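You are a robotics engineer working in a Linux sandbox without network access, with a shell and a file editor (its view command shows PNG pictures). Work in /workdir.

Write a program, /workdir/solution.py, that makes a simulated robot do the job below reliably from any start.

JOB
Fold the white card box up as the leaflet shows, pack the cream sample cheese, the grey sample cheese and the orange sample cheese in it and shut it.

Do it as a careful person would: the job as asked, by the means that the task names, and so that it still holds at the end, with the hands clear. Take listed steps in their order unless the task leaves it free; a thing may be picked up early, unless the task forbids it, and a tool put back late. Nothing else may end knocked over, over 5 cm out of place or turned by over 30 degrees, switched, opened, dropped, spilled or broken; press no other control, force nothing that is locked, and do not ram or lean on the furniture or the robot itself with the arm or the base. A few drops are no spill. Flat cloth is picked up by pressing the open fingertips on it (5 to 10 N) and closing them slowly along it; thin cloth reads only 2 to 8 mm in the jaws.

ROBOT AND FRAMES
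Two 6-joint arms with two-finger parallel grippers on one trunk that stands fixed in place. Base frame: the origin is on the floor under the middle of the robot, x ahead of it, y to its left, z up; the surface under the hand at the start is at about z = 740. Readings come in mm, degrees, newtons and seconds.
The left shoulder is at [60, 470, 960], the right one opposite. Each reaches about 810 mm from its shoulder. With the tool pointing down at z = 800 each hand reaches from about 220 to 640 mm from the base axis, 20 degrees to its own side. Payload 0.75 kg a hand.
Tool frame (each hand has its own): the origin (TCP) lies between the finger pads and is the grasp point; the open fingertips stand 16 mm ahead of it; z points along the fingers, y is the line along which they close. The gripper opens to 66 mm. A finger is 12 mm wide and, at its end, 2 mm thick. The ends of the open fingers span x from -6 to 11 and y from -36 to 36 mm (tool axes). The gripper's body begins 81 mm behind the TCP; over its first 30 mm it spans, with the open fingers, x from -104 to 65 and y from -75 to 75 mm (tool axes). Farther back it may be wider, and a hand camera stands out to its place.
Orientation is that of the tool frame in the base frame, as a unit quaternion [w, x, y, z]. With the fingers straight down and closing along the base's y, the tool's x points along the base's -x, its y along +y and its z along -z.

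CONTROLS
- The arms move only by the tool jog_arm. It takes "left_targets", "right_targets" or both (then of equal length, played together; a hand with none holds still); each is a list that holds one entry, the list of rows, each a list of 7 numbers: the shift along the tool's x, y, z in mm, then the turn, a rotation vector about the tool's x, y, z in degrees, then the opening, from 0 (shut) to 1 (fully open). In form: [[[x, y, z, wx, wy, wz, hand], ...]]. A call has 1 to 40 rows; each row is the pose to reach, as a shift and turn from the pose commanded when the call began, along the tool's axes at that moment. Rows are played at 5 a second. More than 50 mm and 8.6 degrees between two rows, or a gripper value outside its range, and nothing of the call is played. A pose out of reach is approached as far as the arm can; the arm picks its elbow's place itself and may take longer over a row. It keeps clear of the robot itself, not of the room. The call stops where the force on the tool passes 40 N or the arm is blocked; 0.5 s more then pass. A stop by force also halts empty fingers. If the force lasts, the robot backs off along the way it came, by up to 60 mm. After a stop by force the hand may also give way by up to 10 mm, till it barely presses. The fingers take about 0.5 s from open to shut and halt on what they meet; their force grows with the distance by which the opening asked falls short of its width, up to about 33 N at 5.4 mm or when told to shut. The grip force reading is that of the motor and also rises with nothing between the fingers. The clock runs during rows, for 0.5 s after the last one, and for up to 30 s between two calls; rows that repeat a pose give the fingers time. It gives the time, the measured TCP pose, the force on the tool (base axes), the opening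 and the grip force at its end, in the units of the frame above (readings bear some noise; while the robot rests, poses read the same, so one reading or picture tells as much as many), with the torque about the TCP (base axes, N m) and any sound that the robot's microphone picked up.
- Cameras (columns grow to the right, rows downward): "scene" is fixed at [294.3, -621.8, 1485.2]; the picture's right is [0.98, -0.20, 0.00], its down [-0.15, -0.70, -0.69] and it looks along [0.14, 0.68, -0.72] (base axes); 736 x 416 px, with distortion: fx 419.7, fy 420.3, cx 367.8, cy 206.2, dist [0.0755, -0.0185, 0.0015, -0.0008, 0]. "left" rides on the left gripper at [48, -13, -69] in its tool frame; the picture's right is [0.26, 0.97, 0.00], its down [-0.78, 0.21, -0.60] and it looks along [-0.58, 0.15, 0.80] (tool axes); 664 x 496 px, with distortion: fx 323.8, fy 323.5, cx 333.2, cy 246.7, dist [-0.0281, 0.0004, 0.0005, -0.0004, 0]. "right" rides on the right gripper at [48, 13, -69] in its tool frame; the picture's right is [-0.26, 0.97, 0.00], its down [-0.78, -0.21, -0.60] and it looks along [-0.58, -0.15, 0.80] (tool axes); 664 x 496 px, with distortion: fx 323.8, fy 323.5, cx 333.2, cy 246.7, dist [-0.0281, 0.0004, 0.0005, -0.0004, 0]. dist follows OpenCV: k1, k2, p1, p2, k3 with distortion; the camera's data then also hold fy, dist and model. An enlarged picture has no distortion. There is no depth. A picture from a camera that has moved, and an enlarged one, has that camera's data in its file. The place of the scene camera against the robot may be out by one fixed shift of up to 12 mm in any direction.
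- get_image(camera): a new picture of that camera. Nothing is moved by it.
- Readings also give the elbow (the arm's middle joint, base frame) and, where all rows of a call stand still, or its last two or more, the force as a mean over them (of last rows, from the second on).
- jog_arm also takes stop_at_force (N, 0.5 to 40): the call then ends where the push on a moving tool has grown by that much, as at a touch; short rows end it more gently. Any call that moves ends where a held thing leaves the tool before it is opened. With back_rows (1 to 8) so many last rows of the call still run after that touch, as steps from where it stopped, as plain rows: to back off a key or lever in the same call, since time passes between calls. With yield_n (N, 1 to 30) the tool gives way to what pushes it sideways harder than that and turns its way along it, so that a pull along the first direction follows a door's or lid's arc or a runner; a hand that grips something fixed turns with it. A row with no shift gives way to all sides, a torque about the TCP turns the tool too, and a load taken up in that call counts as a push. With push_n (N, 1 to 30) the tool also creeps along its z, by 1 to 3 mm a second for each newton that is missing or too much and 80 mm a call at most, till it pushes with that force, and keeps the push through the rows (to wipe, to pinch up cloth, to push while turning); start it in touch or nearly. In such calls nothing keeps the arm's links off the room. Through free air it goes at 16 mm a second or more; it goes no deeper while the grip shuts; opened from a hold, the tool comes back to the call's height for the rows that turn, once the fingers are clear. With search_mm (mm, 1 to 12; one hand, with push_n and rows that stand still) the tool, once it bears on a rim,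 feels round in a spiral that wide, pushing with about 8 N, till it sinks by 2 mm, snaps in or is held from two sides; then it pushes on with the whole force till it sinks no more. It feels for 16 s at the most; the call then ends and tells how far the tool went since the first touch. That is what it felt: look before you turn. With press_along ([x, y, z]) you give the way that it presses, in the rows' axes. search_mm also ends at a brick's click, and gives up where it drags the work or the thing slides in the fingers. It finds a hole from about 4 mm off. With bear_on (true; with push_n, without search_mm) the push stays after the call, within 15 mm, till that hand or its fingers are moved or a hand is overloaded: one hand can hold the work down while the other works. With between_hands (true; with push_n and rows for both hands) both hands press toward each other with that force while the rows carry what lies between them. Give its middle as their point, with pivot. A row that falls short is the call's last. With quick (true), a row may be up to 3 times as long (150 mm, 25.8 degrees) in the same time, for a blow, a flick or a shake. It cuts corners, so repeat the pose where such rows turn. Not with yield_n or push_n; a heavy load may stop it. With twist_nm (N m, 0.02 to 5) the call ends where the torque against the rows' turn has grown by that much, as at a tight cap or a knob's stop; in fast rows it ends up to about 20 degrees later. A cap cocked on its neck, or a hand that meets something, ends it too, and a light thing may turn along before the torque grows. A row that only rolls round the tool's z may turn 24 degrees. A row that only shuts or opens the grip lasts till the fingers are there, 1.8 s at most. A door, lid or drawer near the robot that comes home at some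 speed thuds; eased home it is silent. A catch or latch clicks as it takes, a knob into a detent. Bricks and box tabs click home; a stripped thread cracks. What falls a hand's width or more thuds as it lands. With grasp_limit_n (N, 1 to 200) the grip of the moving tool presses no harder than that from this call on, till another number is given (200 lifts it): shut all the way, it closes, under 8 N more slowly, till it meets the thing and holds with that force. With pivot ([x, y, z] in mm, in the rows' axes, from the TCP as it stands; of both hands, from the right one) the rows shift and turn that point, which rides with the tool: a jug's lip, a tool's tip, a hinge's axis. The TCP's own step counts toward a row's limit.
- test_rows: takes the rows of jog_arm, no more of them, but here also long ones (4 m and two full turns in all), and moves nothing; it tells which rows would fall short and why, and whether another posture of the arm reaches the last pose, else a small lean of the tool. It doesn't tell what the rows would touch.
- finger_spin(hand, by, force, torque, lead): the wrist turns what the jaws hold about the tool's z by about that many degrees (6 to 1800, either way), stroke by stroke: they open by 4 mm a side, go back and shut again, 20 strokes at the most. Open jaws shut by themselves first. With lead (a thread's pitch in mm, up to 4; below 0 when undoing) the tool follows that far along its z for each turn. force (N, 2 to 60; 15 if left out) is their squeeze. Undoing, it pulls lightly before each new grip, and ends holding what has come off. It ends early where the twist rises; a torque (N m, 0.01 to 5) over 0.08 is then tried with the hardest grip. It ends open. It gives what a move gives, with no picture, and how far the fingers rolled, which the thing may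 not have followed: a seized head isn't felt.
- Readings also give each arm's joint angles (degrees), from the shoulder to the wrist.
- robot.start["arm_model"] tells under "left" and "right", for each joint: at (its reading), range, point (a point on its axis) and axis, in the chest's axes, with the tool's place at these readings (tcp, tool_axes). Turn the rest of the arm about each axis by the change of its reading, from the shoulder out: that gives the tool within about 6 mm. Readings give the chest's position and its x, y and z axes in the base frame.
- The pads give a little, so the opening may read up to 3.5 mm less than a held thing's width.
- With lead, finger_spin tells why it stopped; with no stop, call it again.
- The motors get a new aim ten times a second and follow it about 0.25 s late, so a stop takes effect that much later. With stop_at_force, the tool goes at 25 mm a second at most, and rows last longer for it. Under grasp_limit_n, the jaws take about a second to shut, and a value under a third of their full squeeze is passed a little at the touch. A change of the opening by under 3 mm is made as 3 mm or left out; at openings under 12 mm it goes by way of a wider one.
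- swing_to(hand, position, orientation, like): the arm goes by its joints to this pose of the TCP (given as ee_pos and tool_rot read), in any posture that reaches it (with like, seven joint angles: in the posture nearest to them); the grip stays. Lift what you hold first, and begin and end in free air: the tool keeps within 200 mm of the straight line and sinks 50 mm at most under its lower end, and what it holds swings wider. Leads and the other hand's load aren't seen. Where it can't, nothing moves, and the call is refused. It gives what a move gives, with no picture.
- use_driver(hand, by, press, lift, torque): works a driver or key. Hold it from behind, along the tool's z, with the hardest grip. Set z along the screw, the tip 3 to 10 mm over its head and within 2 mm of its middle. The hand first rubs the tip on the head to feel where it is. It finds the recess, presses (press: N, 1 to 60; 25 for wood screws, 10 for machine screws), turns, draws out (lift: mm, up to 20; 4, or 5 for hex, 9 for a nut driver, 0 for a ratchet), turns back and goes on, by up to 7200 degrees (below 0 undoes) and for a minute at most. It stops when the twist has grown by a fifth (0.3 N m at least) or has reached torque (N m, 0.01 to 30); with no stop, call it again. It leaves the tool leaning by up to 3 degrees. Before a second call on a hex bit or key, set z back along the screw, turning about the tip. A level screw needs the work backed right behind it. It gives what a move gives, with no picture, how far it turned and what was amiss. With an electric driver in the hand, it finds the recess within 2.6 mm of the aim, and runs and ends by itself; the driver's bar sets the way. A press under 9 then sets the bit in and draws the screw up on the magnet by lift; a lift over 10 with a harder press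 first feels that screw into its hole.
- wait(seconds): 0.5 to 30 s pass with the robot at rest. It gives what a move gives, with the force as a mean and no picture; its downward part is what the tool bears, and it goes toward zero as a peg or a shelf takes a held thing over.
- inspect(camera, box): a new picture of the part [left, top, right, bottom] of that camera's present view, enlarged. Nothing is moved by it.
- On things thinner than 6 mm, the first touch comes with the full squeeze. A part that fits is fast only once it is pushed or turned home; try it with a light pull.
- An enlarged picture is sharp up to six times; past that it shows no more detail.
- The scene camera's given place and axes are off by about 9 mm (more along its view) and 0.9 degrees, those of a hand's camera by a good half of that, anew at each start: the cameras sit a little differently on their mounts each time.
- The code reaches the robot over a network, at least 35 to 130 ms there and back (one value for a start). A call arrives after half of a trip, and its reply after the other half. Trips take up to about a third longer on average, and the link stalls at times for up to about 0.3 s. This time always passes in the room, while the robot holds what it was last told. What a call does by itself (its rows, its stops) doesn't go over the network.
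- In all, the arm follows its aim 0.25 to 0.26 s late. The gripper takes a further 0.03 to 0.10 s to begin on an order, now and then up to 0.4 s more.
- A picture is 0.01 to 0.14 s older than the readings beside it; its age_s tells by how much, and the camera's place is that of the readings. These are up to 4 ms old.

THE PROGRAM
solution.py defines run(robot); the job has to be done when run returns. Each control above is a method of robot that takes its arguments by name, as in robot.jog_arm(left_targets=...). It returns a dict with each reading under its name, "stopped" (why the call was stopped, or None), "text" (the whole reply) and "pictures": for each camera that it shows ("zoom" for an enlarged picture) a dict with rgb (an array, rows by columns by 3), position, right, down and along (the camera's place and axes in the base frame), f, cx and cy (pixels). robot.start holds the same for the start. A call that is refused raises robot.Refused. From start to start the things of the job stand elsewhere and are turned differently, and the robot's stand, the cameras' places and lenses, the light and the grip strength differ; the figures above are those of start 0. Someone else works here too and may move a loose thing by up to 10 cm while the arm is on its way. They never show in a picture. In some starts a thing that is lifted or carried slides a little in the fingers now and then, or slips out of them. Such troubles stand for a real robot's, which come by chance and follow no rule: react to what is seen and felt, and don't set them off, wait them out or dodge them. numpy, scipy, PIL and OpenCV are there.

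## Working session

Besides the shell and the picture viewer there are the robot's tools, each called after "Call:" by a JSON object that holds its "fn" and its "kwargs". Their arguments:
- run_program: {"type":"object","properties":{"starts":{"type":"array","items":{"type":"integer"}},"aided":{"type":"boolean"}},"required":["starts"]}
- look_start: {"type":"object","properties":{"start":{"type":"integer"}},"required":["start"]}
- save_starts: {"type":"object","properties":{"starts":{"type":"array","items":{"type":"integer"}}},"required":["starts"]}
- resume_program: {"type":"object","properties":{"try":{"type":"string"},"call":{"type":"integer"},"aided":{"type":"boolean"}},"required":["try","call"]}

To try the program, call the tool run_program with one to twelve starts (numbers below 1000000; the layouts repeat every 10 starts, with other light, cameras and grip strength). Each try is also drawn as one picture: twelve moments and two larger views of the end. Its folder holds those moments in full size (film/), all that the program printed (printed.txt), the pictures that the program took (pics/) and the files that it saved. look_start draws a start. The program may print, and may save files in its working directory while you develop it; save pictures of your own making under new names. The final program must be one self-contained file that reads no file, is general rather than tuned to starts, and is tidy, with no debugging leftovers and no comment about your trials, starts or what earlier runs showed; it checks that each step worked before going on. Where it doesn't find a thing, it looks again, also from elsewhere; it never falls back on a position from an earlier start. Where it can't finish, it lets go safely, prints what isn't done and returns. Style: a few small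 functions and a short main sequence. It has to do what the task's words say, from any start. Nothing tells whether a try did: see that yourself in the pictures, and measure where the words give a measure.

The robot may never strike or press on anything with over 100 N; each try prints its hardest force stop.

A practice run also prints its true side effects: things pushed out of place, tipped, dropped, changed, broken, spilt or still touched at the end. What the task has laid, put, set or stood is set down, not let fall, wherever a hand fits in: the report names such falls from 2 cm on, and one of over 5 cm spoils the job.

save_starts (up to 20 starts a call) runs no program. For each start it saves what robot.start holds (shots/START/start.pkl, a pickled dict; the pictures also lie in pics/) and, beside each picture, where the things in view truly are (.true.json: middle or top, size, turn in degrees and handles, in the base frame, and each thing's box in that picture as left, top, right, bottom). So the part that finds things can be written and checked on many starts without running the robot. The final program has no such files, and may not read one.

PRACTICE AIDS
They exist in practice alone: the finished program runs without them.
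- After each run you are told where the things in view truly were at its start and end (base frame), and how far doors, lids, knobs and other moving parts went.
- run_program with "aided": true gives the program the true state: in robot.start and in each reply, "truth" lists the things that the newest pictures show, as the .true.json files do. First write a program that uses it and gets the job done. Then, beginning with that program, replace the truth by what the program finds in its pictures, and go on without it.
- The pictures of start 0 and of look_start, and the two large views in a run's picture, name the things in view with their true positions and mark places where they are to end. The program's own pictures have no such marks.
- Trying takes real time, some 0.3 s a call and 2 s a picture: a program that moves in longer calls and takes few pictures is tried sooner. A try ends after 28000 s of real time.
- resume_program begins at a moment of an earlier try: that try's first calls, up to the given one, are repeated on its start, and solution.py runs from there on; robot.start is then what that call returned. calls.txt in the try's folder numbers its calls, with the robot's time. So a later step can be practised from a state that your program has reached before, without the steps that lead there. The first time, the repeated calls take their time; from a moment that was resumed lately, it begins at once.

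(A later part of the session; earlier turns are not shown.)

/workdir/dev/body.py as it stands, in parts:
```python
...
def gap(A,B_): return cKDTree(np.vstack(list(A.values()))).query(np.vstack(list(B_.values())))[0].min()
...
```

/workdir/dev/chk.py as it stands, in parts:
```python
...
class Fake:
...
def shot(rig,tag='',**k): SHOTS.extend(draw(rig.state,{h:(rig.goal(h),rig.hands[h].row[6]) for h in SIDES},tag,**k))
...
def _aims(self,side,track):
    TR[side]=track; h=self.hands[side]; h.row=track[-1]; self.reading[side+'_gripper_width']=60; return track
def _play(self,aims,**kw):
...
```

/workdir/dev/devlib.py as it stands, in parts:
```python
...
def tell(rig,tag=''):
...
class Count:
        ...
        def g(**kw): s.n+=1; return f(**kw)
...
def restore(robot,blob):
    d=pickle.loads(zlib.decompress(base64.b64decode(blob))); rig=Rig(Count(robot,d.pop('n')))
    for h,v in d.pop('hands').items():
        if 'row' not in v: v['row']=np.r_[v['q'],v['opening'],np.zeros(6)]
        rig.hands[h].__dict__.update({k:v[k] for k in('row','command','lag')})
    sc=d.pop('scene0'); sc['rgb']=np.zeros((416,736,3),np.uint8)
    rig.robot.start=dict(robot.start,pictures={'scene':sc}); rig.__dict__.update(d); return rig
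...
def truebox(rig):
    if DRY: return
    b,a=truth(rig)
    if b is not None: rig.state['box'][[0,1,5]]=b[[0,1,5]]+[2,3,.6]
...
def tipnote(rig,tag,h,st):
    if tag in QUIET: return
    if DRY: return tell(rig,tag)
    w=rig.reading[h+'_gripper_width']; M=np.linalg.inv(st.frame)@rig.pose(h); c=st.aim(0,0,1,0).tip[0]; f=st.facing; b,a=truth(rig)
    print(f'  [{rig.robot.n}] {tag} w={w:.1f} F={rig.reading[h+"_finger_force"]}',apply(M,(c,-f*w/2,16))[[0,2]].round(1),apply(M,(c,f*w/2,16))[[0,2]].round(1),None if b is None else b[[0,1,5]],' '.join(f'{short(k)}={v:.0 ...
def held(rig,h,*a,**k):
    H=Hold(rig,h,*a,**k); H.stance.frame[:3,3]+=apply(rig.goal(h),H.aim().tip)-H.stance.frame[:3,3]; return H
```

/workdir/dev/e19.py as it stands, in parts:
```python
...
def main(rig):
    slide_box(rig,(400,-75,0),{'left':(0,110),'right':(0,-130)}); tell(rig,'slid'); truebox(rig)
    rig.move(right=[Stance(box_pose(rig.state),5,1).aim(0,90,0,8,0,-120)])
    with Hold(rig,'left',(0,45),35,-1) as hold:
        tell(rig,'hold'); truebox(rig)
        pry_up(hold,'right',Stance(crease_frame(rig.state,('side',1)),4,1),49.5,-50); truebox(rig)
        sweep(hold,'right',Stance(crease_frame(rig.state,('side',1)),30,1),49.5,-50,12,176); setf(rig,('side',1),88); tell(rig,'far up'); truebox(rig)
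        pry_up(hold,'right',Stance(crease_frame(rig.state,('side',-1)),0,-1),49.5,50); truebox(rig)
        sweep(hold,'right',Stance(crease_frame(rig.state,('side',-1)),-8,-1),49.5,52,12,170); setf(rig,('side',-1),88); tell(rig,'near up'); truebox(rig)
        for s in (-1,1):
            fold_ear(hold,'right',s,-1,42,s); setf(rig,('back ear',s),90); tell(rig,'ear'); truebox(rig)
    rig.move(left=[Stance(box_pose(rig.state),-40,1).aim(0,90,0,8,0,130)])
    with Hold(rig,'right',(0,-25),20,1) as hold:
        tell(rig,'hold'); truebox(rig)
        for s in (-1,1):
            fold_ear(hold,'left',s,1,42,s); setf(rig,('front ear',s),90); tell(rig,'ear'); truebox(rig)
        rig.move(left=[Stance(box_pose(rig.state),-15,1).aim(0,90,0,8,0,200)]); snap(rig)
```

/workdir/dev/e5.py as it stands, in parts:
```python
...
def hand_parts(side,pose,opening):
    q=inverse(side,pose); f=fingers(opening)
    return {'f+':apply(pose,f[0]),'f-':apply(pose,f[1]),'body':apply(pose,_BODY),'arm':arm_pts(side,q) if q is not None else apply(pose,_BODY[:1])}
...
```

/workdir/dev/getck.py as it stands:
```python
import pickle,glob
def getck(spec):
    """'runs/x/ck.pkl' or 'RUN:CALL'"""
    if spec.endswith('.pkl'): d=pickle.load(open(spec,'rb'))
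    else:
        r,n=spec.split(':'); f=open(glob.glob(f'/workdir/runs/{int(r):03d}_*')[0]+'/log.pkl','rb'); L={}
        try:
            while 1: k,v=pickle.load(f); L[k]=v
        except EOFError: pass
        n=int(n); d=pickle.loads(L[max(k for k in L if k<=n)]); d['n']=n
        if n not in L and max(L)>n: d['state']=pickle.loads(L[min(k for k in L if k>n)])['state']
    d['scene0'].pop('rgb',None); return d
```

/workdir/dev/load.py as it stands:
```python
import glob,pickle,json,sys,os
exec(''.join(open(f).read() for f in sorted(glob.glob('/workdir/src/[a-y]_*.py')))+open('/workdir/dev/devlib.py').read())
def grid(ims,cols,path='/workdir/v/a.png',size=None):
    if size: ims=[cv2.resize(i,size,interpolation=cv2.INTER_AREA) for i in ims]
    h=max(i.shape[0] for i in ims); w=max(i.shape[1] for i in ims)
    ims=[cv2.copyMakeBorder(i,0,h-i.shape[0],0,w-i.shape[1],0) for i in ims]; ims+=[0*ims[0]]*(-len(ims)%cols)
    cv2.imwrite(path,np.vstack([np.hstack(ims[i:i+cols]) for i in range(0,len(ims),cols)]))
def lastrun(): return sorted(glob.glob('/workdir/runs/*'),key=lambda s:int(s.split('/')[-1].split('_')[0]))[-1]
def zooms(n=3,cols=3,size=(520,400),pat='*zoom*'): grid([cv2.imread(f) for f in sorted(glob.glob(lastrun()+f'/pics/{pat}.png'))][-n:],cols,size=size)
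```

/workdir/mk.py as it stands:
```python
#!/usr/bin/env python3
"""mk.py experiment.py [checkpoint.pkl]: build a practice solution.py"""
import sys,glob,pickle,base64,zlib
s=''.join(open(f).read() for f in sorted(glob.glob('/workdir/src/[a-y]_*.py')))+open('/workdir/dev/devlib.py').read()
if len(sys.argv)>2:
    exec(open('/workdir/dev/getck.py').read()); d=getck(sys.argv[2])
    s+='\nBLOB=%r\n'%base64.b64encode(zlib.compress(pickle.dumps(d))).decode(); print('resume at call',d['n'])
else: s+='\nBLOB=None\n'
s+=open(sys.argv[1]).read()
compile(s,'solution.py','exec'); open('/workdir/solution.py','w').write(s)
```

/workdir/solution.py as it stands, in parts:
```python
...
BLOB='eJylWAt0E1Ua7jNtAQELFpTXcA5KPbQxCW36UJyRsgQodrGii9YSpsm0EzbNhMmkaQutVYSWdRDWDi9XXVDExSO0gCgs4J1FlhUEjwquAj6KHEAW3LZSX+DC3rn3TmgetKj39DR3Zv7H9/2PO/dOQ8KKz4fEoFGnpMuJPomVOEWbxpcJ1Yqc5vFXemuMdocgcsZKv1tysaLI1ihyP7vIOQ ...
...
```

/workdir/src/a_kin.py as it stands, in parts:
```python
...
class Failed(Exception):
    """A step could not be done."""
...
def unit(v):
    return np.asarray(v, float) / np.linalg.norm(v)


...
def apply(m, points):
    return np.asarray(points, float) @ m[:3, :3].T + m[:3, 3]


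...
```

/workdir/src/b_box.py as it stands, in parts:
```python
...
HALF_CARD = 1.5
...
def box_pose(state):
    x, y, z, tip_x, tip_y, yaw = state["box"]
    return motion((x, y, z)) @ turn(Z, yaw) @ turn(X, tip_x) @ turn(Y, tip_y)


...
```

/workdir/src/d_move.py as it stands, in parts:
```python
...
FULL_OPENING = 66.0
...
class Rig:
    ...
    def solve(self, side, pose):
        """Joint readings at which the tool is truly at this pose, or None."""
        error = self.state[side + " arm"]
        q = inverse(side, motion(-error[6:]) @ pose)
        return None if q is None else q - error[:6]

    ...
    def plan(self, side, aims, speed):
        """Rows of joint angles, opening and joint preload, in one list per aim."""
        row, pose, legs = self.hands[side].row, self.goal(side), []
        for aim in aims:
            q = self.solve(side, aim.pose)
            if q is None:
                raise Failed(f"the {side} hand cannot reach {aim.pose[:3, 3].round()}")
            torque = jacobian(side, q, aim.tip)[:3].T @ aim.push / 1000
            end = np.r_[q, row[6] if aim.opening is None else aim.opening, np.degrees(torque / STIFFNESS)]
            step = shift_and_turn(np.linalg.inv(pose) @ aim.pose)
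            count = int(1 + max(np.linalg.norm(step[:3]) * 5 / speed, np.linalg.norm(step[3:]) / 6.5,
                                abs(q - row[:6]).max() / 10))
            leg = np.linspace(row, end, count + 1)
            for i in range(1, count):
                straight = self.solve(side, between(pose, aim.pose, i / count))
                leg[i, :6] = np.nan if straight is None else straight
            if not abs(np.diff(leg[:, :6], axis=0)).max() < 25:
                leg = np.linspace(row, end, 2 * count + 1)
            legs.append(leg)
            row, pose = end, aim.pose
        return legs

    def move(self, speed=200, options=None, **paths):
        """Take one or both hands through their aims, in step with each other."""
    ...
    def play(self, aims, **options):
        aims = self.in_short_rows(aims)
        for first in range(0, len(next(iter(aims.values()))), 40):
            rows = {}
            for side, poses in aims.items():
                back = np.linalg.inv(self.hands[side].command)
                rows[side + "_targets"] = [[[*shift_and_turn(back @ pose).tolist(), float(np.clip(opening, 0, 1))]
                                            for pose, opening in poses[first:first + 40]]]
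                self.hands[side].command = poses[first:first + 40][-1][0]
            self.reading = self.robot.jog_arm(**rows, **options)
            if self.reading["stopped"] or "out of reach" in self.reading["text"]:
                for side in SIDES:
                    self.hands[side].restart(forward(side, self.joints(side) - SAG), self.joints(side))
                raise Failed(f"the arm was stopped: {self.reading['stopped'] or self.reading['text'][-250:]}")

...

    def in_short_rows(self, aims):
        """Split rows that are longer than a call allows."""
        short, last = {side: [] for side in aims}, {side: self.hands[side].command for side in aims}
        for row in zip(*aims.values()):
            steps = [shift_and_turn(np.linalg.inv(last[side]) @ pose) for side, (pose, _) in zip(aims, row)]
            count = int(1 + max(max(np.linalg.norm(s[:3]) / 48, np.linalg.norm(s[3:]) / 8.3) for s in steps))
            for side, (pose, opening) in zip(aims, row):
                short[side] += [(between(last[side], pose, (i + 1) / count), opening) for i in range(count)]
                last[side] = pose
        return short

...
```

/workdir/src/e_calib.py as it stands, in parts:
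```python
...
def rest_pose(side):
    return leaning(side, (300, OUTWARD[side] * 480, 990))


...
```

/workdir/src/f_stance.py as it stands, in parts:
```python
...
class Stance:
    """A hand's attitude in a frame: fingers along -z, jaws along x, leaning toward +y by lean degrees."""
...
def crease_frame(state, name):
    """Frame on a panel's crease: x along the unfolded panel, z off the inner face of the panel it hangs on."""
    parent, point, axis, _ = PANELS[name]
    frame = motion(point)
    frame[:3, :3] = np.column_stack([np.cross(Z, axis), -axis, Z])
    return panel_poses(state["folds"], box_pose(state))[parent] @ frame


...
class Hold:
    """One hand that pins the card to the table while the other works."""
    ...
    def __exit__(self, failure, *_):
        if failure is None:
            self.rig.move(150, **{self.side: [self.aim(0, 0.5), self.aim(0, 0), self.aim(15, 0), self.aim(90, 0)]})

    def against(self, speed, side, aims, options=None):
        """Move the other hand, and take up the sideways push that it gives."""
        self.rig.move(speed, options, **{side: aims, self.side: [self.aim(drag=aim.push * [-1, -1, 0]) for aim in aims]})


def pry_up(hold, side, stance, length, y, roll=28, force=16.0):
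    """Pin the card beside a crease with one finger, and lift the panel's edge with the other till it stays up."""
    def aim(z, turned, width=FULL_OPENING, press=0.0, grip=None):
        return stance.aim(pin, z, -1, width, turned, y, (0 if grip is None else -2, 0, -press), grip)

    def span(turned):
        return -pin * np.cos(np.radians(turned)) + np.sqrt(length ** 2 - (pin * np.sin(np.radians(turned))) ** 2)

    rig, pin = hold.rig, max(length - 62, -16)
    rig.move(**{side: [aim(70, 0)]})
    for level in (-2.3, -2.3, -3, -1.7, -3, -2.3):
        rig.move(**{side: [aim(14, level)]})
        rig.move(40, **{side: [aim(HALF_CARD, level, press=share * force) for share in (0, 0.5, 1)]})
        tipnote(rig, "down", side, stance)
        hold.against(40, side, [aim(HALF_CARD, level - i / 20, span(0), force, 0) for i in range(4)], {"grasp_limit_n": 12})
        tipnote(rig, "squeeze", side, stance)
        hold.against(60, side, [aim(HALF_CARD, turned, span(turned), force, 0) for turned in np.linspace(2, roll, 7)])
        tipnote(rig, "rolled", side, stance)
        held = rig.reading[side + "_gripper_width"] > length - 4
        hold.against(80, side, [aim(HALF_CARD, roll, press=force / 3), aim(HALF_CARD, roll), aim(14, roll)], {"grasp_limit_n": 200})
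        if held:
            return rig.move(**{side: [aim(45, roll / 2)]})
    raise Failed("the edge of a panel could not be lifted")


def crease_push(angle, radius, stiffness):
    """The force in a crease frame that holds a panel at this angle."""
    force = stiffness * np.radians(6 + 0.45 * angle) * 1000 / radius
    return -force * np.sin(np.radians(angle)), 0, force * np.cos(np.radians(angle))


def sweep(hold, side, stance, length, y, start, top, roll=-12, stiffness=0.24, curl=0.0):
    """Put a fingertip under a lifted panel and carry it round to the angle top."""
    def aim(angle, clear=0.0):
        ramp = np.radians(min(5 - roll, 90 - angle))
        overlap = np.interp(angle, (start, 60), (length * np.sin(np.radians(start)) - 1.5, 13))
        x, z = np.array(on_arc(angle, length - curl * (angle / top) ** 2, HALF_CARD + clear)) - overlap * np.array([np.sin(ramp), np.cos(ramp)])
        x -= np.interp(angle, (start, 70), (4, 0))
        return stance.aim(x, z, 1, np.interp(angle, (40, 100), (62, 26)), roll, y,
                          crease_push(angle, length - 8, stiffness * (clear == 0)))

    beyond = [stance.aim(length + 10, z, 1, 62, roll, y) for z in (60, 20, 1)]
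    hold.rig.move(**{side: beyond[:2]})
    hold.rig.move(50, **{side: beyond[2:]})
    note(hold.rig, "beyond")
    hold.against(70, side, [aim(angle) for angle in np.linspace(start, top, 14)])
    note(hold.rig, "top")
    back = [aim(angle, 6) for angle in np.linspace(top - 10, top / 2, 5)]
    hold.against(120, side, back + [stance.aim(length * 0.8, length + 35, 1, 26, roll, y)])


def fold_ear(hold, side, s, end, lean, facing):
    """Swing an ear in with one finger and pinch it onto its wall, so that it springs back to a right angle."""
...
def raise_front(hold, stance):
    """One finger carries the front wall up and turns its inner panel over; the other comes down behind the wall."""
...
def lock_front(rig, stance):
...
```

```bash
cd /workdir; python3 - <<'EOF'
import re
p='src/d_move.py'; s=open(p).read()
s=s.replace("""            count = int(1 + max(np.linalg.norm(step[:3]) * 5 / speed, np.linalg.norm(step[3:]) / 6.5,
                                abs(q - row[:6]).max() / 10))""","""            count = int(1 + max(np.linalg.norm(step[:3]) * 5 / speed,
                                max(np.linalg.norm(step[3:]) / 6.5, abs(q - row[:6]).max() / 10) / max(speed / 200, 1)))""")
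s=s.replace("        aims = self.in_short_rows(aims)\n","        aims = self.in_short_rows(aims, 3 if options.get(\"quick\") else 1)\n")
s=s.replace("def in_short_rows(self, aims):","def in_short_rows(self, aims, stretch):")
s=s.replace("np.linalg.norm(s[3:]) / 8.3) for s in steps))","np.linalg.norm(s[3:]) / 8.3) for s in steps) / stretch)")
open(p,'w').write(s)
EOF
cat > dev/e20.py <<'EOF'
def p1(hold, side, stance, length, y, steps, roll=28, force=16.0, level=-2.3, limit=12, P=2, quick=True):
    def aim(z, turned, width=FULL_OPENING, press=0.0, grip=None):
        return stance.aim(pin, z, -1, width, turned, y, (0 if grip is None else -P, 0, -press), grip)
    def span(turned):
        return -pin * np.cos(np.radians(turned)) + np.sqrt(length ** 2 - (pin * np.sin(np.radians(turned))) ** 2)
    rig, pin = hold.rig, max(length - 62, -16)
    rig.move(**{side: [aim(70, 0),aim(14, level)]})
    rig.move(40, **{side: [aim(HALF_CARD, level, press=share * force) for share in (0, 0.5, 1)]})
    tipnote(rig, "down", side, stance)
    hold.against(40, side, [aim(HALF_CARD, level - i / 20, span(0), force, 0) for i in range(3)], {"grasp_limit_n": limit})
    tipnote(rig, "squeeze", side, stance)
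    hold.against(700, side, [aim(HALF_CARD, turned, span(turned), force, 0) for turned in np.linspace(level, roll, steps+1)[1:]],{'quick':quick})
    tipnote(rig, "rolled", side, stance)
    hold.against(80, side, [aim(HALF_CARD, roll, press=force / 3), aim(HALF_CARD, roll), aim(14, roll), aim(70,10)], {"grasp_limit_n": 200})
    tell(rig,'rest'); truebox(rig)
def main(rig):
    hold=held(rig,'left',(0,45),35,-1); truebox(rig)
    p1(hold,'right',Stance(crease_frame(rig.state,('side',1)),4,1),49.5,-50,2)
    p1(hold,'right',Stance(crease_frame(rig.state,('side',-1)),0,-1),49.5,50,4)
EOF
dev/ck dev/e20.py 30:47; ./mk.py dev/e20.py 30:47
```

```text
rolled       t=100 rq5=13  
rest         t=102 rq5=14  
down         t=105 rq5=26    
squeeze      t=106 rq5=26    
resume at call 47
```

Call:
{"fn": "resume_program", "kwargs": {"try": "030_start0", "call": 47, "aided": true}}

```text
start 0: the program ran to its end; ended at 110 s after 10 calls; force stops 0; side effects: sample pack is still touched; picture: runs/031_start0/film.png
truly, at the start (base frame, mm): white card box middle [449.0, 17.0, 741.0], turned 172.0 degrees; cream sample cheese middle [337.0, 265.0, 759.0], turned 144.0 degrees; white card box inside top [448.0, 15.0, 743.0], turned 172.0 degrees; grey sample cheese middle [674.0, 209.0, 758.0], turned 148.0 degrees; orange sample cheese middle [491.0, 255.0, 757.0], turned -140.0 degrees; white card box right back ear middle [334.0, -74.0, 741.0], turned to 0.0 degrees (shut 90.0, open 0.0); white card box back wall middle [434.0, -89.0, 741.0], turned to -0.0 degrees (shut 90.0, open 0.0); white card box right side middle [348.0, 31.0, 741.0], turned to -0.0 degrees (shut 90.0, open 0.0); white card box right lid wing middle [330.0, -179.0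, 741.0], turned to 0.0 degrees (shut 90.0, open 0.0); white card box lid middle [420.0, -189.0, 741.0], turned to 0.0 degrees (shut 90.0, open 0.0); white card box left back ear middle [534.0, -102.0, 741.0], turned to 0.0 degrees (shut 90.0, open 0.0); white card box inner wall middle [471.0, 177.0, 741.0], turned to 0.0 degrees (shut 90.0, open 0.0); white card box right front ear middle [363.0, 137.0, 741.0], turned to -0.0 degrees (shut 90.0, open 0.0); white card box left lid wing middle [510.0, -204.0, 741.0], turned to 0.0 degrees (shut 90.0, open 0.0); white card box wall top middle [467.0, 149.0, 741.0], turned to -0.0 degrees (shut 90.0, open 0.0); white card box left side middle [549.0, 3.0, 741.0], turned to -0.0 degrees (shut 90.0, open 0.0)
truly, at the end (base frame, mm): white card box middle [403.0, -73.0, 741.0], turned 177.0 degrees; cream sample cheese middle [337.0, 265.0, 759.0], turned 144.0 degrees; white card box inside top [403.0, -75.0, 743.0], turned 177.0 degrees; grey sample cheese middle [674.0, 209.0, 758.0], turned 148.0 degrees; orange sample cheese middle [491.0, 255.0, 757.0], turned -140.0 degrees; white card box front wall middle [407.0, 33.0, 742.0], turned to 0.0 degrees (shut 90.0, open 0.0); white card box wall top middle [409.0, 61.0, 742.0], turned to 0.8 degrees (shut 90.0, open 0.0); white card box right side middle [302.0, -69.0, 742.0], turned to 2.1 degrees (shut 90.0, open 0.0); white card box right back ear middle [297.0, -174.0, 742.0], turned to 0.1 degrees (shut 90.0, open 0.0); white card box inner wall middle [410.0, 88.0, 742.0], turned to -0.0 degrees (shut 90.0, open 0.0); white card box right front ear middle [307.0, 38.0, 742.0], turned to 0.1 degrees (shut 90.0, open 0.0); white card box left side middle [504.0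, -78.0, 742.0], turned to 0.3 degrees (shut 90.0, open 0.0); white card box left front ear middle [508.0, 30.0, 742.0], turned to 0.1 degrees (shut 90.0, open 0.0); white card box back wall middle [398.0, -180.0, 742.0], turned to 0.2 degrees (shut 90.0, open 0.0); white card box right lid wing middle [303.0, -280.0, 742.0], turned to 0.2 degrees (shut 90.0, open 0.0); white card box left back ear middle [499.0, -183.0, 742.0], turned to 0.1 degrees (shut 90.0, open 0.0)
truly, parts that move: white card box right back ear turns from 90 (shut) to 0 (open) degrees: 0 at the start, 0 to 0.1 on the way, 0.1 at the end; white card box back wall turns from 90 (shut) to 0 (open) degrees: -0 at the start, -0.1 to 0.2 on the way, 0.2 at the end; white card box right side turns from 90 (shut) to 0 (open) degrees: -0 at the start, -0 to 2.1 on the way, 2.1 at the end; white card box right lid wing turns from 90 (shut) to 0 (open) degrees: 0 at the start, 0 to 0.2 on the way, 0.2 at the end; white card box lid turns from 90 (shut) to 0 (open) degrees: 0 at the start, -0.1 to 0.1 on the way, -0.1 at the end; white card box left back ear turns from 90 (shut) to 0 (open) degrees: 0 at the start, 0 to 0.1 on the way, 0.1 at the end; white card box inner wall turns from 90 (shut) to 0 (open) degrees: 0 at the start, 0 to 0 on the way, -0 at the end; white card box right front ear turns from 90 (shut) to 0 (open) degrees: -0 at the start, -0 to 0.1 on the way, 0.1 at the end
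  [49] down w=66.0 F=0.1 [-8.8  1.9] [57.1  0.2] [403. -73.  -2.] 
  [50] squeeze w=57.8 F=9.9 [-8.7  2. ] [49.   0.2] [403. -73.  -2.] 
  [51] rolled w=36.5 F=0.0 [-11.    2.7] [21.6 19. ] [403. -73.  -2.] 
[52] rest t=102 box [403 -73 741   0  -3]  |l e[-1  2 -1] F[ 1  0 20] w9 |r e[-1 -1 -3] F[-12 -10   1] w66
  [54] down w=66.0 F=0.0 [-11.8   1.8] [54.1 -0.7] [403. -73.  -3.] 
  [55] squeeze w=59.9 F=10.2 [-11.6   2.1] [48.3 -0.4] [403. -73.  -3.] 
  [56] rolled w=45.4 F=0.1 [-12.    2.8] [28.9 22.5] [403. -73.  -3.] s-=2
[57] rest t=110 box [403 -73 741   0  -3] s-=2 |l e[-1  2  0] F[-5  6 20] w9 |r e[0 1 2] F[ 8  9 -2] w66
```

```bash
cd /workdir; for i in 2 3 4 5 6 7 8 9 10 11; do echo "== e$i: $(wc -l < dev/e$i.py)"; head -c 900 dev/e$i.py | cut -c1-190; done | head -120
```

```text
== e2: 32
def toolR(h,p,tilt,side,roll):
    d=np.array(p[:2])-SH[h][:2]; a=np.degrees(np.arctan2(d[1],d[0]))
    return rot('z',a)@rot('y',-tilt)@rot('x',side)@DOWN@rot('z',roll)
def okq(q): return q is not None and q[1]<66 and q[3]>22 and abs(q[4])<100 and 15<q[5]<120 and abs(q[6])<165
def run(robot):
    b=Bot(robot); rng=np.random.default_rng(1)
    b.play({'right':b.path('right',[([250,-450,1030],DOWN,1)]),'left':b.path('left',[([300,480,1030],DOWN,1)])})
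    log=[]
    def shot(h,pic=True):
        r=robot.get_image(camera=h)['pictures'][h] if pic else None
        log.append((h,{k:v for k,v in b.last.items() if k not in('pictures',)},b.cmd[h],r))
    for h,sg in (('left',1),('right',-1)):
        b.go(h,([400,80*sg,900],toolR(h,[400,80*sg],0,0,0),1))
        for i in range(22):
            while True:
                p=np.array([rng.uniform(340,520),rng.uniform(-80,160)*sg-(40 if sg<0 else 
== e3: 7
def run(robot):
    rig=Rig(Count(robot)); t0=time.time()
    views=calibrate(rig)
    for k,v in rig.state.items(): print(k,v)
    print(time.time()-t0)
    pickle.dump([(v.name,v.lens,v.q) for v in views],open('views.pkl','wb'))
    tell(rig); checkpoint(rig,'cal')
== e4: 18
def run(robot):
    rig=restore0(robot,BLOB)
    def hold(z): return tool_pose(B(rig,30,-70,z),Bd(rig,(0,.62,-.78)),Bd(rig,(-1,0,0)))
    rig.move(right=[hold(15)]); rig.move(speed=40,right=[hold(-3)]); tell(rig,'hold')
    def push(a,r=38):
        a=np.radians(a); p=B(rig,-76.5-r*np.cos(a)-1.5*np.sin(a),50,r*np.sin(a)-1.5*np.cos(a))
        return tool_pose(p,Bd(rig,(.3,-.1,-.95)),Bd(rig,(1,0,.35)),tip=(3,-33.3,16))
    rig.move(left=[motion((-20,0,100))@push(0),motion((-20,0,-6))@push(0)]); tell(rig,'before'); shot(rig)
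    rig.move(speed=40,left=[motion((-6,0,-3))@push(0)]); tell(rig,'under'); snap(rig)
    for top in (30,60,90,120):
        setf(rig,('side',-1),top)
        rig.move(speed=60,left=[push(a) for a in range(max(10,top-60),top+1,10)]); tell(rig,f'fold {top}')
        if top==90: snap(rig)
        if top==120: shot(rig)
        rig.move(speed=80,left=[push(a) for a in ran
== e5: 57

from scipy.spatial import cKDTree
def _box(lo,hi,st=7):
    g=np.stack(np.meshgrid(*[np.linspace(a,b,max(2,int((b-a)/st)+2)) for a,b in zip(lo,hi)]),-1).reshape(-1,3)
    return g[((g==lo)|(g==hi)).any(1)]
_BODY=np.vstack([_box((-20,-75,-100),(20,75,-68)),_box((-38,-22,-130),(20,22,-80)),_box((-62,-10,-125),(-38,10,-105)),
  apply(motion((-88,0,-110),(0,27,0)),_box((-23,-25,-14),(23,25,14))),_box((20,-22,-92),(60,22,-68)),_box((-30,-28,-225),(25,28,-130),10)])
def finger_pts(opening,s):
    P=[]
    for d in list(np.arange(0,20,1.5))+list(np.arange(20,75,3)):
        yi=opening/2+.3+d*.085; yo=opening/2+2+min(d,50)*.40+max(0,min(d,70)-50)*.2; hw=5.3+min(d,62)*.38; c=3-3*d/70
        ring=_box((c-hw,yi,0),(c+hw,yo,0),3)[:,:2]; ring=np.unique(ring,axis=0)
        ring=ring[(abs(abs(ring[:,0]-c)-hw)<1e-6)|(abs(ring[:,1]-yi)<1e-6)|(abs(ring[:,1]-yo)<1e-6)]
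        P+=[(x,s*y,16-d) for x,y i
== e6: 20
def run(robot):
    rig=restore(robot,BLOB)
    def brake(s,u,h,roll,w,H=0,v=-35,lean=17,op=None):
        m=turn(Y,-s*roll)@turn(X,lean)
        return A(rig,(s*u,v,h),-m[:3,2],-m[:3,0],tip=(10,s*(w/2+1),16),push=(0,0,-H),w=op)
    def width(roll,d=14):
        r=np.radians(roll); return d*np.cos(r)+np.sqrt(49.5**2-(d*np.sin(r))**2)
    def tips(tag,s):
        if DRY: return tell(rig,tag)
        w=rig.reading['right_gripper_width']; print(f'  {tag} a={ang(rig,("side",s)):.1f} w={w:.1f}',tipat(rig,'right',(10,s*w/2,16))[[0,2]],tipat(rig,'right',(10,-s*w/2,16))[[0,2]],rig.read
    for s,bias,limit,H,rolls in ((1,-5,8,20,(-3,-1,1,4,10,25)),(1,-6,14,24,(25,)),(-1,-9,8,20,(-6,-3,0,4,10,25))):
        truebox(rig); print('trial',s,bias,limit,H)
        rig.move(right=[brake(s,62,40,0,66,op=66),brake(s,62,14,bias,66)])
        rig.mo
== e7: 23
def run(robot):
    rig=restore0(robot,BLOB); S=('side',1)
    def hold(z): return (tool_pose(B(rig,15,20,z),Bd(rig,(.2,-.62,-.76)),Bd(rig,(1,0,.26)),tip=(8,0,16)),0)
    def push(a,r,below=0):
        a=np.radians(a); p=B(rig,76.5+r*np.cos(a)+below*np.sin(a),-50,r*np.sin(a)-below*np.cos(a))
        return tool_pose(p,Bd(rig,(-.2,.3,-.93)),Bd(rig,(-1,0,.2)),tip=(8,-33.3,16))
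    up=lambda p,z: motion((0,0,z))@p
    rig.move(right=[up(push(0,56),60),up(push(0,56),12)],left=[hold(90),hold(15)])
    rig.move(speed=40,left=[hold(-9)],right=[push(0,56,3)]); tell(rig,'hold'); shot(rig); print(tipat(rig,'right',(8,-33.3,16)))
    rig.move(speed=40,right=[push(0,40,3)]); tell(rig,'in'); print(tipat(rig,'right',(8,-33.3,16)))
    for a in (10,20,35):
        rig.move(speed=40,right=[push(a,40)]); tell(rig,f'lift {a}'); print(tipat(rig,'right',(8,-33.3,16)))
    snap(rig,80,(100,-20,10))
    rig.m
== e8: 12
def run(robot):
    rig=restore0(robot,BLOB)
    def hold(z,d=(0,0,0)): return (motion(d)@tool_pose(B(rig,0,0,z),Bd(rig,(.1,.15,-.98)),Bd(rig,(-1,0,0)),tip=(8,0,16)),0)
    rig.move(right=[hold(60),hold(15)]); tell(rig,'above')
    for z in (5,0,-5,-10,-15):
        rig.move(speed=40,right=[hold(z)]); tell(rig,f'z {z}'); print(tipat(rig,'right',(8,0,16)))
    t=np.array([.79,-.61,0])
    for d in (15,30,45,60,75,90,45,0,-45,-90,0):
        rig.move(speed=60,right=[hold(-15,t*d)]); tell(rig,f't {d}'); print(tipat(rig,'right',(8,0,16)))
    for r in ((10,0,0),(-10,0,0),(0,10,0),(0,-10,0),(0,0,15),(0,0,-15)):
        rig.move(speed=60,right=[(hold(-15)[0]@motion((0,0,0),r),0)])
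    rig.move(right=[hold(60)])
== e9: 33
def run(robot):
    try: main(restore(robot,BLOB))
    except Failed as e: print('FAILED',e)
def main(rig):
    def brake(s,u,h,roll,w,H=0,v=-20,lean=8,op=None):
        m=turn(Y,-s*roll)@turn(X,lean)
        return A(rig,(s*u,v,h),-m[:3,2],-m[:3,0],tip=(10,s*(w/2+1),16),push=(0,0,-H),w=op)
    def tips(tag,s):
        if DRY: return tell(rig,tag)
        w=rig.reading['right_gripper_width']; print(f'  {tag} a={ang(rig,("side",s)):.1f} w={w:.1f}',tipat(rig,'right',(10,s*w/2,16))[[0,2]],tipat(rig,'right',(10,-s*w/2,16))[[0,2]],rig.read
    s,bias,limit,H=-1,-8,10,16; S=('side',s)
    rig.move(right=[brake(s,65,60,0,66,op=66),brake(s,65,14,bias,66)])
    rig.move(speed=40,right=[brake(s,65,1.5,bias,66),brake(s,65,1.5,bias,66,8),brake(s,65,1.5,bias,66,H)]); tips('down',s)
    rig.move(speed=40,options={'grasp_limit_n':limit},right=[
== e10: 18
def main(rig):
    S=('side',-1)
    def push(a,r,below=0,N=0,L=0):
        a=np.radians(a); rad=np.array([-np.cos(a),0,np.sin(a)]); tan=np.array([np.sin(a),0,np.cos(a)])
        return A(rig,(-76.5,45,0)+r*rad-below*tan,(.27,-.2,-.95),(1,0,.3),tip=(3,-8,16),w=16,push=-N*rad+L*tan)
```

```bash
cd /workdir; python3 - <<'EOF'
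s=open('dev/e20.py').read()
s=s[:s.index('def main')]+'''def main(rig):
    held(rig,'left',(0,45),35,-1).__exit__(None); truebox(rig)
    with Hold(rig,'left',(0,-15),38,-1) as hold:
        tell(rig,'hold'); truebox(rig)
        p1(hold,'right',Stance(crease_frame(rig.state,('side',1)),4,1),49.5,-45,6,P=10,quick=False)
        p1(hold,'right',Stance(crease_frame(rig.state,('side',-1)),0,-1),49.5,45,6,P=8,limit=16,quick=False)
'''
s=s.replace("""    tipnote(rig, "rolled", side, stance)""","""    tipnote(rig, "rolled", side, stance); shot(rig)""")
open('dev/e20.py','w').write(s)
EOF
python3 dev/chk.py dev/e20.py 30:47 | cut -c1-60
```

```text
hold         t=99 ltable=25 |l.f+ floor:2 |l.f- floor:2
down         t=102 hh=8 |l.f+ floor:2 |l.f- floor:2 |r.f+ s+
squeeze      t=103 ltable=25 hh=7 |l.f+ floor:2 |l.f- floor:
rolled       t=105 ltable=25 rq5=13 hh=1 |l.f+ floor:2 |l.f-
rest         t=107 ltable=25 rq5=14 hh=1 |l.f+ floor:2 |l.f-
down         t=110 rq5=26 hh=6 |l.f+ floor:2 |l.f- floor:2 |
squeeze      t=112 ltable=25 rq5=26 hh=5 |l.f+ floor:2 |l.f-
rolled       t=113 ltable=25 hh=1 |l.f+ floor:2 |l.f- floor:
rest         t=115 ltable=25 hh=2 |l.f+ floor:2 |l.f- floor:
```

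```bash
cd /workdir; cat > dev/t12.py <<'EOF'
exec(open('/workdir/dev/chk.py').read().split("if __name__")[0])
exec(open('/workdir/dev/getck.py').read()); BLOB=base64.b64encode(zlib.compress(pickle.dumps(getck('30:47'))))
rig=restore(Fake(),BLOB)
def parts(h,a,w): 
    return hand_parts(h,a.pose,w)
for hv,hl,hu in ((45,35,0),(20,35,0),(0,35,0),(0,35,40),(0,35,70),(-20,35,70),(-20,35,100),(-40,35,100),(-20,42,70)):
  out=[]
  for s,lean,fac in ((1,4,1),(1,12,1),(-1,0,-1),(-1,-10,-1)):
    H=Hold(rig,'left',(-s*hu,hv),hl,-1); hp=parts('left',H.aim(),8)
    for pv in (-45,-65):
      st=Stance(crease_frame(rig.state,('side',s)),lean,fac); g=[]
      for roll in (0,14,28):
        a=st.aim(-12.5,1.5,-1,62,roll,s*pv)
        g.append(gap(hp,parts('right',a,62)) if rig.solve('right',a.pose) is not None and rig.solve('left',H.aim().pose) is not None else -9)
      out.append(min(g))
  print(hv,hl,hu,np.round(out).astype(int))
EOF
python3 dev/t12.py
```

```text
45 35 0 [28 48 41 60 28 47 38 57]
20 35 0 [ 5 24 17 36  7 23 13 33]
0 35 0 [ 1  5  2 17  1  7  3 13]
0 35 40 [15 35 26 39 15 35 23 38]
0 35 70 [28 42 35 51 -9 -9 -9 -9]
-20 35 70 [17 28 23 35 -9 -9 -9 -9]
-20 35 100 [37 52 48 57 -9 -9 -9 -9]
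-40 35 100 [17 37 30 48 -9 -9 -9 -9]
-20 42 70 [25 35 29 43 -9 -9 -9 -9]
```

```bash
cd /workdir; python3 - <<'EOF'
s=open('dev/e20.py').read()
s=s[:s.index('def main')]+'''def main(rig):
    hold=held(rig,'left',(0,45),35,-1); truebox(rig)
    p1(hold,'right',Stance(crease_frame(rig.state,('side',1)),4,1),49.5,-50,6,P=11,quick=False)
    p1(hold,'right',Stance(crease_frame(rig.state,('side',-1)),0,-1),49.5,50,6,P=8,limit=16,quick=False)
'''
s=s.replace("(0 if grip is None else -P, 0, -press)","(grip is not None) * shove - press * Z")
s=s.replace("    rig.move(**{side: [aim(70, 0),","    shove = P * unit((apply(np.linalg.inv(stance.frame), hold.stance.frame[:3, 3]) - (length, y, 0)) * (1, 1, 0))\n    rig.move(**{side: [aim(70, 0),")
open('dev/e20.py','w').write(s)
p='src/f_stance.py'; s=open(p).read()
s=s.replace("drag=aim.push * [-1, -1, 0]","drag=aim.push * [-0.7, -0.7, 0]")
open(p,'w').write(s)
EOF
dev/ck dev/e20.py 30:47; ./mk.py dev/e20.py 30:47
```

```text
rolled       t=100 rq5=13  
rest         t=102 rq5=14  
down         t=106 rq5=26    
squeeze      t=107 rq5=26    
resume at call 47
```

Call:
{"fn": "resume_program", "kwargs": {"try": "030_start0", "call": 47, "aided": true}}

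```text
start 0: the program ran to its end; ended at 110 s after 10 calls; force stops 1, the hardest at 41 N; side effects: sample pack is still touched; picture: runs/032_start0/film.png
truly, at the start (base frame, mm): white card box middle [449.0, 17.0, 741.0], turned 172.0 degrees; cream sample cheese middle [337.0, 265.0, 759.0], turned 144.0 degrees; white card box inside top [448.0, 15.0, 743.0], turned 172.0 degrees; grey sample cheese middle [674.0, 209.0, 758.0], turned 148.0 degrees; orange sample cheese middle [491.0, 255.0, 757.0], turned -140.0 degrees; white card box right back ear middle [334.0, -74.0, 741.0], turned to 0.0 degrees (shut 90.0, open 0.0); white card box back wall middle [434.0, -89.0, 741.0], turned to -0.0 degrees (shut 90.0, open 0.0); white card box right side middle [348.0, 31.0, 741.0], turned to -0.0 degrees (shut 90.0, open 0.0); white card box right lid wing middle [330.0, -179.0, 741.0], turned to 0.0 degrees (shut 90.0, open 0.0); white card box lid middle [420.0, -189.0, 741.0], turned to 0.0 degrees (shut 90.0, open 0.0); white card box left back ear middle [534.0, -102.0, 741.0], turned to 0.0 degrees (shut 90.0, open 0.0); white card box inner wall middle [471.0, 177.0, 741.0], turned to 0.0 degrees (shut 90.0, open 0.0); white card box right front ear middle [363.0, 137.0, 741.0], turned to -0.0 degrees (shut 90.0, open 0.0); white card box left lid wing middle [510.0, -204.0, 741.0], turned to 0.0 degrees (shut 90.0, open 0.0); white card box wall top middle [467.0, 149.0, 741.0], turned to -0.0 degrees (shut 90.0, open 0.0); white card box left side middle [549.0, 3.0, 741.0], turned to -0.0 degrees (shut 90.0, open 0.0)
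truly, at the end (base frame, mm): white card box middle [401.0, -74.0, 741.0], turned 176.0 degrees; cream sample cheese middle [337.0, 265.0, 759.0], turned 144.0 degrees; white card box inside top [401.0, -76.0, 743.0], turned 176.0 degrees; grey sample cheese middle [674.0, 209.0, 758.0], turned 148.0 degrees; orange sample cheese middle [491.0, 255.0, 757.0], turned -140.0 degrees; white card box front wall middle [408.0, 32.0, 742.0], turned to 0.0 degrees (shut 90.0, open 0.0); white card box right side middle [300.0, -67.0, 746.0], turned to 11.6 degrees (shut 90.0, open 0.0); white card box right back ear middle [293.0, -173.0, 746.0], turned to 0.1 degrees (shut 90.0, open 0.0); white card box wall top middle [410.0, 60.0, 742.0], turned to 0.8 degrees (shut 90.0, open 0.0); white card box back wall middle [394.0, -180.0, 742.0], turned to 0.2 degrees (shut 90.0, open 0.0); white card box inner wall middle [412.0, 87.0, 742.0], turned to -0.0 degrees (shut 90.0, open 0.0); white card box right front ear middle [308.0, 40.0, 746.0], turned to 0.1 degrees (shut 90.0, open 0.0); white card box left side middle [501.0, -81.0, 746.0], turned to 10.3 degrees (shut 90.0, open 0.0); white card box left front ear middle [509.0, 26.0, 746.0], turned to 0.1 degrees (shut 90.0, open 0.0); white card box right lid wing middle [296.0, -278.0, 742.0], turned to 0.2 degrees (shut 90.0, open 0.0); white card box lid middle [387.0, -281.0, 742.0], turned to -0.3 degrees (shut 90.0, open 0.0)
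truly, parts that move: white card box right back ear turns from 90 (shut) to 0 (open) degrees: 0 at the start, 0 to 0.1 on the way, 0.1 at the end; white card box back wall turns from 90 (shut) to 0 (open) degrees: -0 at the start, -0 to 0.2 on the way, 0.2 at the end; white card box right side turns from 90 (shut) to 0 (open) degrees: -0 at the start, -0 to 35.1 on the way, 11.6 at the end; white card box right lid wing turns from 90 (shut) to 0 (open) degrees: 0 at the start, 0 to 0.2 on the way, 0.2 at the end; white card box lid turns from 90 (shut) to 0 (open) degrees: 0 at the start, -0.3 to 0 on the way, -0.3 at the end; white card box left back ear turns from 90 (shut) to 0 (open) degrees: 0 at the start, 0 to 0.1 on the way, 0.1 at the end; white card box inner wall turns from 90 (shut) to 0 (open) degrees: 0 at the start, 0 to 0 on the way, -0 at the end; white card box right front ear turns from 90 (shut) to 0 (open) degrees: -0 at the start, -0 to 0.1 on the way, 0.1 at the end
  [49] down w=66.0 F=0.1 [-9.2  1.8] [56.8  0. ] [403. -73.  -2.] 
  [50] squeeze w=57.2 F=7.4 [-8.1  2.5] [49.  -0.5] [403. -73.  -2.] 
  [51] rolled w=52.7 F=8.0 [-10.    3.2] [37.3 25.8] [401. -74.  -4.] s+=33
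[52] rest t=103 box [401 -74 741   0  -4] s+=10 |l e[-1  1 -1] F[-4  4 18] w9 |r e[-1 -1 -3] F[-12  -9   0] w66
  [54] down w=65.8 F=1.3 [-11.5   1.7] [54.2 -0.8] [401. -74.  -4.] s+=10
  [55] squeeze w=59.8 F=16.4 [-11.5   1.7] [48.3 -0.8] [401. -74.  -4.] s+=10
  [56] rolled w=55.8 F=14.1 [-10.5   2.6] [39.6 27.2] [401. -74.  -4.] s-=35 s+=10
FAILED the arm was stopped: stopped in row 2 (right hand): the force on the tool passed its limit at 41 N (the readings are from after the stop); the commanded pose is now the measured one
```

```bash
cd /workdir; python3 - <<'EOF'
p='src/f_stance.py'; s=open(p).read()
a=s.index('def pry_up'); b=s.index('def crease_push')
s=s[:a]+'''def pry_up(hold, side, stance, length, y, roll=28, force=15.0):
    """Pin the card beside a crease with one finger, and lift the panel's edge with the other till it stays up."""
    def aim(turned, width, z=HALF_CARD, press=0.0, shove=0.0, grip=None):
        return stance.aim(pin, z, -1, width, turned, y, shove * inward - press * Z, grip)

    def span(turned):
        return -pin * np.cos(np.radians(turned)) + np.sqrt(length ** 2 - (pin * np.sin(np.radians(turned))) ** 2)

    rig, pin = hold.rig, max(length - 62, -16)
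    inward = unit((apply(np.linalg.inv(stance.frame), hold.stance.frame[:3, 3]) - (length, y, 0)) * (1, 1, 0))
    rig.move(**{side: [aim(0, FULL_OPENING, 70)]})
    for level in (-2.3, -2.3, -3, -1.7, -3, -2.3):
        rig.move(options={"grasp_limit_n": 14}, **{side: [aim(level, FULL_OPENING, 14)]})
        rig.move(40, **{side: [aim(level, FULL_OPENING, press=share * force) for share in (0, 0.5, 1)]})
        hold.against(40, side, [aim(level - i / 20, span(0), press=force, shove=3 * i, grip=0) for i in (1, 2, 3)])
        hold.against(60, side, [aim(turned, span(turned), press=force, shove=9, grip=0) for turned in np.linspace(2, roll, 6)])
        tipnote(rig, "rolled", side, stance)
        width = rig.reading[side + "_gripper_width"]
        held = width > length - 10 and rig.reading[side + "_finger_force"] > 4
        hold.against(80, side, [aim(roll, span(roll), press=force / 2, grip=0), aim(roll, span(roll) + 4),
                                aim(roll, span(roll) + 4, 14), aim(roll / 2, FULL_OPENING, 45)])
        if held:
            return
    raise Failed("the edge of a panel could not be lifted")


'''+s[b:]
s=s.replace("    hold.rig.move(**{side: beyond[:2]})\n","    hold.rig.move(options={\"grasp_limit_n\": 200}, **{side: beyond[:2]})\n")
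open(p,'w').write(s)
s=open('dev/e19.py').read()
a=s.index("    slide_box"); b=s.index("        tell(rig,'hold')")
s=s[:a]+"    hold=held(rig,'left',(0,45),35,-1)\n    if 1:\n"+s[b:]
s=s.replace("    rig.move(left=[Stance(box_pose(rig.state),-40,1)","    hold.__exit__(None); rig.move(left=[Stance(box_pose(rig.state),-40,1)")
open('dev/e19.py','w').write(s)
EOF
dev/ck dev/e19.py 30:47; ./mk.py dev/e19.py 30:47
```

```text
rolled       t=101 rq5=13  
rolled       t=109 rq5=13  
rolled       t=116 rq5=13  
rolled       t=124 rq5=13  
rolled       t=132 rq5=13  
rolled       t=139 rq5=13  
FAILED the edge of a panel could not be lifted
resume at call 47
```

Call:
{"fn": "resume_program", "kwargs": {"try": "030_start0", "call": 47, "aided": true}}

```text
start 0: the program ran to its end; ended at 134 s after 22 calls; force stops 0; side effects: sample pack is still touched; picture: runs/033_start0/film.png
truly, at the start (base frame, mm): white card box middle [449.0, 17.0, 741.0], turned 172.0 degrees; cream sample cheese middle [337.0, 265.0, 759.0], turned 144.0 degrees; white card box inside top [448.0, 15.0, 743.0], turned 172.0 degrees; grey sample cheese middle [674.0, 209.0, 758.0], turned 148.0 degrees; orange sample cheese middle [491.0, 255.0, 757.0], turned -140.0 degrees; white card box right back ear middle [334.0, -74.0, 741.0], turned to 0.0 degrees (shut 90.0, open 0.0); white card box back wall middle [434.0, -89.0, 741.0], turned to -0.0 degrees (shut 90.0, open 0.0); white card box right side middle [348.0, 31.0, 741.0], turned to -0.0 degrees (shut 90.0, open 0.0); white card box right lid wing middle [330.0, -179.0, 741.0], turned to 0.0 degrees (shut 90.0, open 0.0); white card box lid middle [420.0, -189.0, 741.0], turned to 0.0 degrees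 (shut 90.0, open 0.0); white card box left back ear middle [534.0, -102.0, 741.0], turned to 0.0 degrees (shut 90.0, open 0.0); white card box inner wall middle [471.0, 177.0, 741.0], turned to 0.0 degrees (shut 90.0, open 0.0); white card box right front ear middle [363.0, 137.0, 741.0], turned to -0.0 degrees (shut 90.0, open 0.0); white card box left lid wing middle [510.0, -204.0, 741.0], turned to 0.0 degrees (shut 90.0, open 0.0); white card box wall top middle [467.0, 149.0, 741.0], turned to -0.0 degrees (shut 90.0, open 0.0); white card box left side middle [549.0, 3.0, 741.0], turned to -0.0 degrees (shut 90.0, open 0.0)
truly, at the end (base frame, mm): white card box middle [398.0, -77.0, 741.0], turned 173.0 degrees; cream sample cheese middle [337.0, 265.0, 759.0], turned 144.0 degrees; white card box inside top [397.0, -78.0, 743.0], turned 173.0 degrees; grey sample cheese middle [674.0, 209.0, 758.0], turned 148.0 degrees; orange sample cheese middle [491.0, 255.0, 757.0], turned -140.0 degrees; white card box front wall middle [410.0, 29.0, 742.0], turned to 0.0 degrees (shut 90.0, open 0.0); white card box right side middle [298.0, -65.0, 747.0], turned to 12.3 degrees (shut 90.0, open 0.0); white card box right back ear middle [285.0, -170.0, 747.0], turned to 0.3 degrees (shut 90.0, open 0.0); white card box wall top middle [413.0, 57.0, 742.0], turned to 0.8 degrees (shut 90.0, open 0.0); white card box left side middle [481.0, -86.0, 765.0], turned to 72.9 degrees (shut 90.0, open 0.0); white card box left front ear middle [496.0, 20.0, 764.0], turned to -5.3 degrees (shut 90.0, open 0.0); white card box inner wall middle [417.0, 84.0, 742.0], turned to -0.0 degrees (shut 90.0, open 0.0); white card box right front ear middle [310.0, 42.0, 747.0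], turned to 0.5 degrees (shut 90.0, open 0.0); white card box back wall middle [385.0, -182.0, 742.0], turned to 0.2 degrees (shut 90.0, open 0.0); white card box right lid wing middle [283.0, -275.0, 742.0], turned to 0.2 degrees (shut 90.0, open 0.0); white card box left back ear middle [471.0, -192.0, 764.0], turned to -5.1 degrees (shut 90.0, open 0.0)
truly, parts that move: white card box right back ear turns from 90 (shut) to 0 (open) degrees: 0 at the start, 0 to 0.3 on the way, 0.3 at the end; white card box back wall turns from 90 (shut) to 0 (open) degrees: -0 at the start, -0 to 0.2 on the way, 0.2 at the end; white card box right side turns from 90 (shut) to 0 (open) degrees: -0 at the start, -0.1 to 35.9 on the way, 12.3 at the end; white card box right lid wing turns from 90 (shut) to 0 (open) degrees: 0 at the start, 0 to 0.2 on the way, 0.2 at the end; white card box lid turns from 90 (shut) to 0 (open) degrees: 0 at the start, -0.1 to 0 on the way, -0.1 at the end; white card box left back ear turns from 90 (shut) to 0 (open) degrees: 0 at the start, -15.2 to 0.1 on the way, -5.1 at the end; white card box inner wall turns from 90 (shut) to 0 (open) degrees: 0 at the start, 0 to 0 on the way, -0 at the end; white card box right front ear turns from 90 (shut) to 0 (open) degrees: -0 at the start, -0 to 0.5 on the way, 0.5 at the end
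[47] hold t=94 box [403 -73 741   0  -2]  |l e[-1  3 -1] F[-3  3 20] w9 |r e[1 1 0] F[-6 -5  1] w8
  [52] rolled w=33.4 F=0.1 [-21.4   2.9] [ 8.8 17.2] [401. -75.  -4.] s+=6
  [57] rolled w=41.8 F=9.0 [-2.3  5.7] [35. 24.] [399. -76.  -6.] s+=37
[61]   top t=120 box [397 -77 741   0  -7] s+=143 be+=-15 fe+=-15 |l e[-2 -1 -1] F[-4  2 19] w9 |r e[11  0 15] F[ 4 -1 24] w25
[62] far up t=122 box [397 -77 741   0  -7] s+=73 be+=-5 fe+=-5 |r e[ 1 -3 -4] F[-11  -6   3] w25
  [67] rolled w=56.2 F=12.6 [-12.    2.3] [38.4 27.1] [397. -77.  -7.] s-=36 s+=73 fe+=-5 be+=-5
FAILED the right hand cannot reach [ 287. -110.  765.]
```

```bash
cd /workdir; sed -i "s/self.reading\[side+'_gripper_width'\]=60;/self.reading[side+'_gripper_width']=60; self.reading[side+'_finger_force']=9;/" dev/chk.py
cat > dev/e21.py <<'EOF'
import os
def main(rig):
    rig.state['box'][[0,1,5]]=eval(os.environ['BOX'])
    rig.move(left=[rest_pose('left')],right=[rest_pose('right')])
    rig.move(right=[Stance(box_pose(rig.state),5,1).aim(0,90,0,8,0,-120)]); STAT.clear()
    with Hold(rig,'left',(0,45),35,-1) as hold:
        pry_up(hold,'right',Stance(crease_frame(rig.state,('side',1)),4,1),49.5,-50)
        sweep(hold,'right',Stance(crease_frame(rig.state,('side',1)),30,1),49.5,-50,12,137)
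        pry_up(hold,'right',Stance(crease_frame(rig.state,('side',-1)),0,-1),49.5,50)
        sweep(hold,'right',Stance(crease_frame(rig.state,('side',-1)),-8,-1),49.5,52,12,137); out('sides')
        for s in (-1,1): fold_ear(hold,'right',s,-1,42,s)
        out('bears')
    rig.move(left=[Stance(box_pose(rig.state),-40,1).aim(0,90,0,8,0,130)])
    with Hold(rig,'right',(0,-25),20,1) as hold:
        for s in (-1,1): fold_ear(hold,'left',s,1,42,s)
        out('fears')
        pry_up(hold,'left',Stance(crease_frame(rig.state,'rim'),-24,1),54.1,-12,roll=30); out('fpry')
        st=Stance(crease_frame(rig.state,'front'),0,1)
        sweep(hold,'left',st,103,0,4,82,roll=-15,stiffness=.17,curl=9); out('fsweep')
        raise_front(hold,st)
    rig.move(right=[rest_pose('right')]); lock_front(rig,st); out('lock')
def out(t): print(t,' '.join(f'{k}={v:.0f}' for k,v in STAT.items() if v<20),end='; '); STAT.clear()
def note(*a): pass
def tipnote(*a): pass
EOF
for b in 400,-75,-5 400,-75,5 400,-75,12 400,-75,20 400,-50,10 385,-60,10 415,-60,10; do echo -n "$b: "; BOX=$b python3 dev/chk.py dev/e21.py 23:40; echo; done
```

```text
400,-75,-5: sides rstand=13 rq5=6; bears rstand=9 rq4=19 rq5=15; fears ; fpry ; fsweep ; lock ; 
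400,-75,5: sides ; bears ; fears lstand=10 lq4=20; fpry lq4=19; fsweep ; lock ; 
400,-75,12: sides ; bears ; fears lstand=0 lq4=12; fpry lq4=15; fsweep ; lock ; 
400,-75,20: FAILED the right hand cannot reach [509. -86. 758.]

400,-50,10: FAILED the right hand cannot reach [516. -84. 765.]

385,-60,10: sides rstand=14; bears ; fears lstand=0 lq4=14; fpry lq4=14; fsweep ; lock ; 
415,-60,10: FAILED the right hand cannot reach [520. -89. 770.]
```

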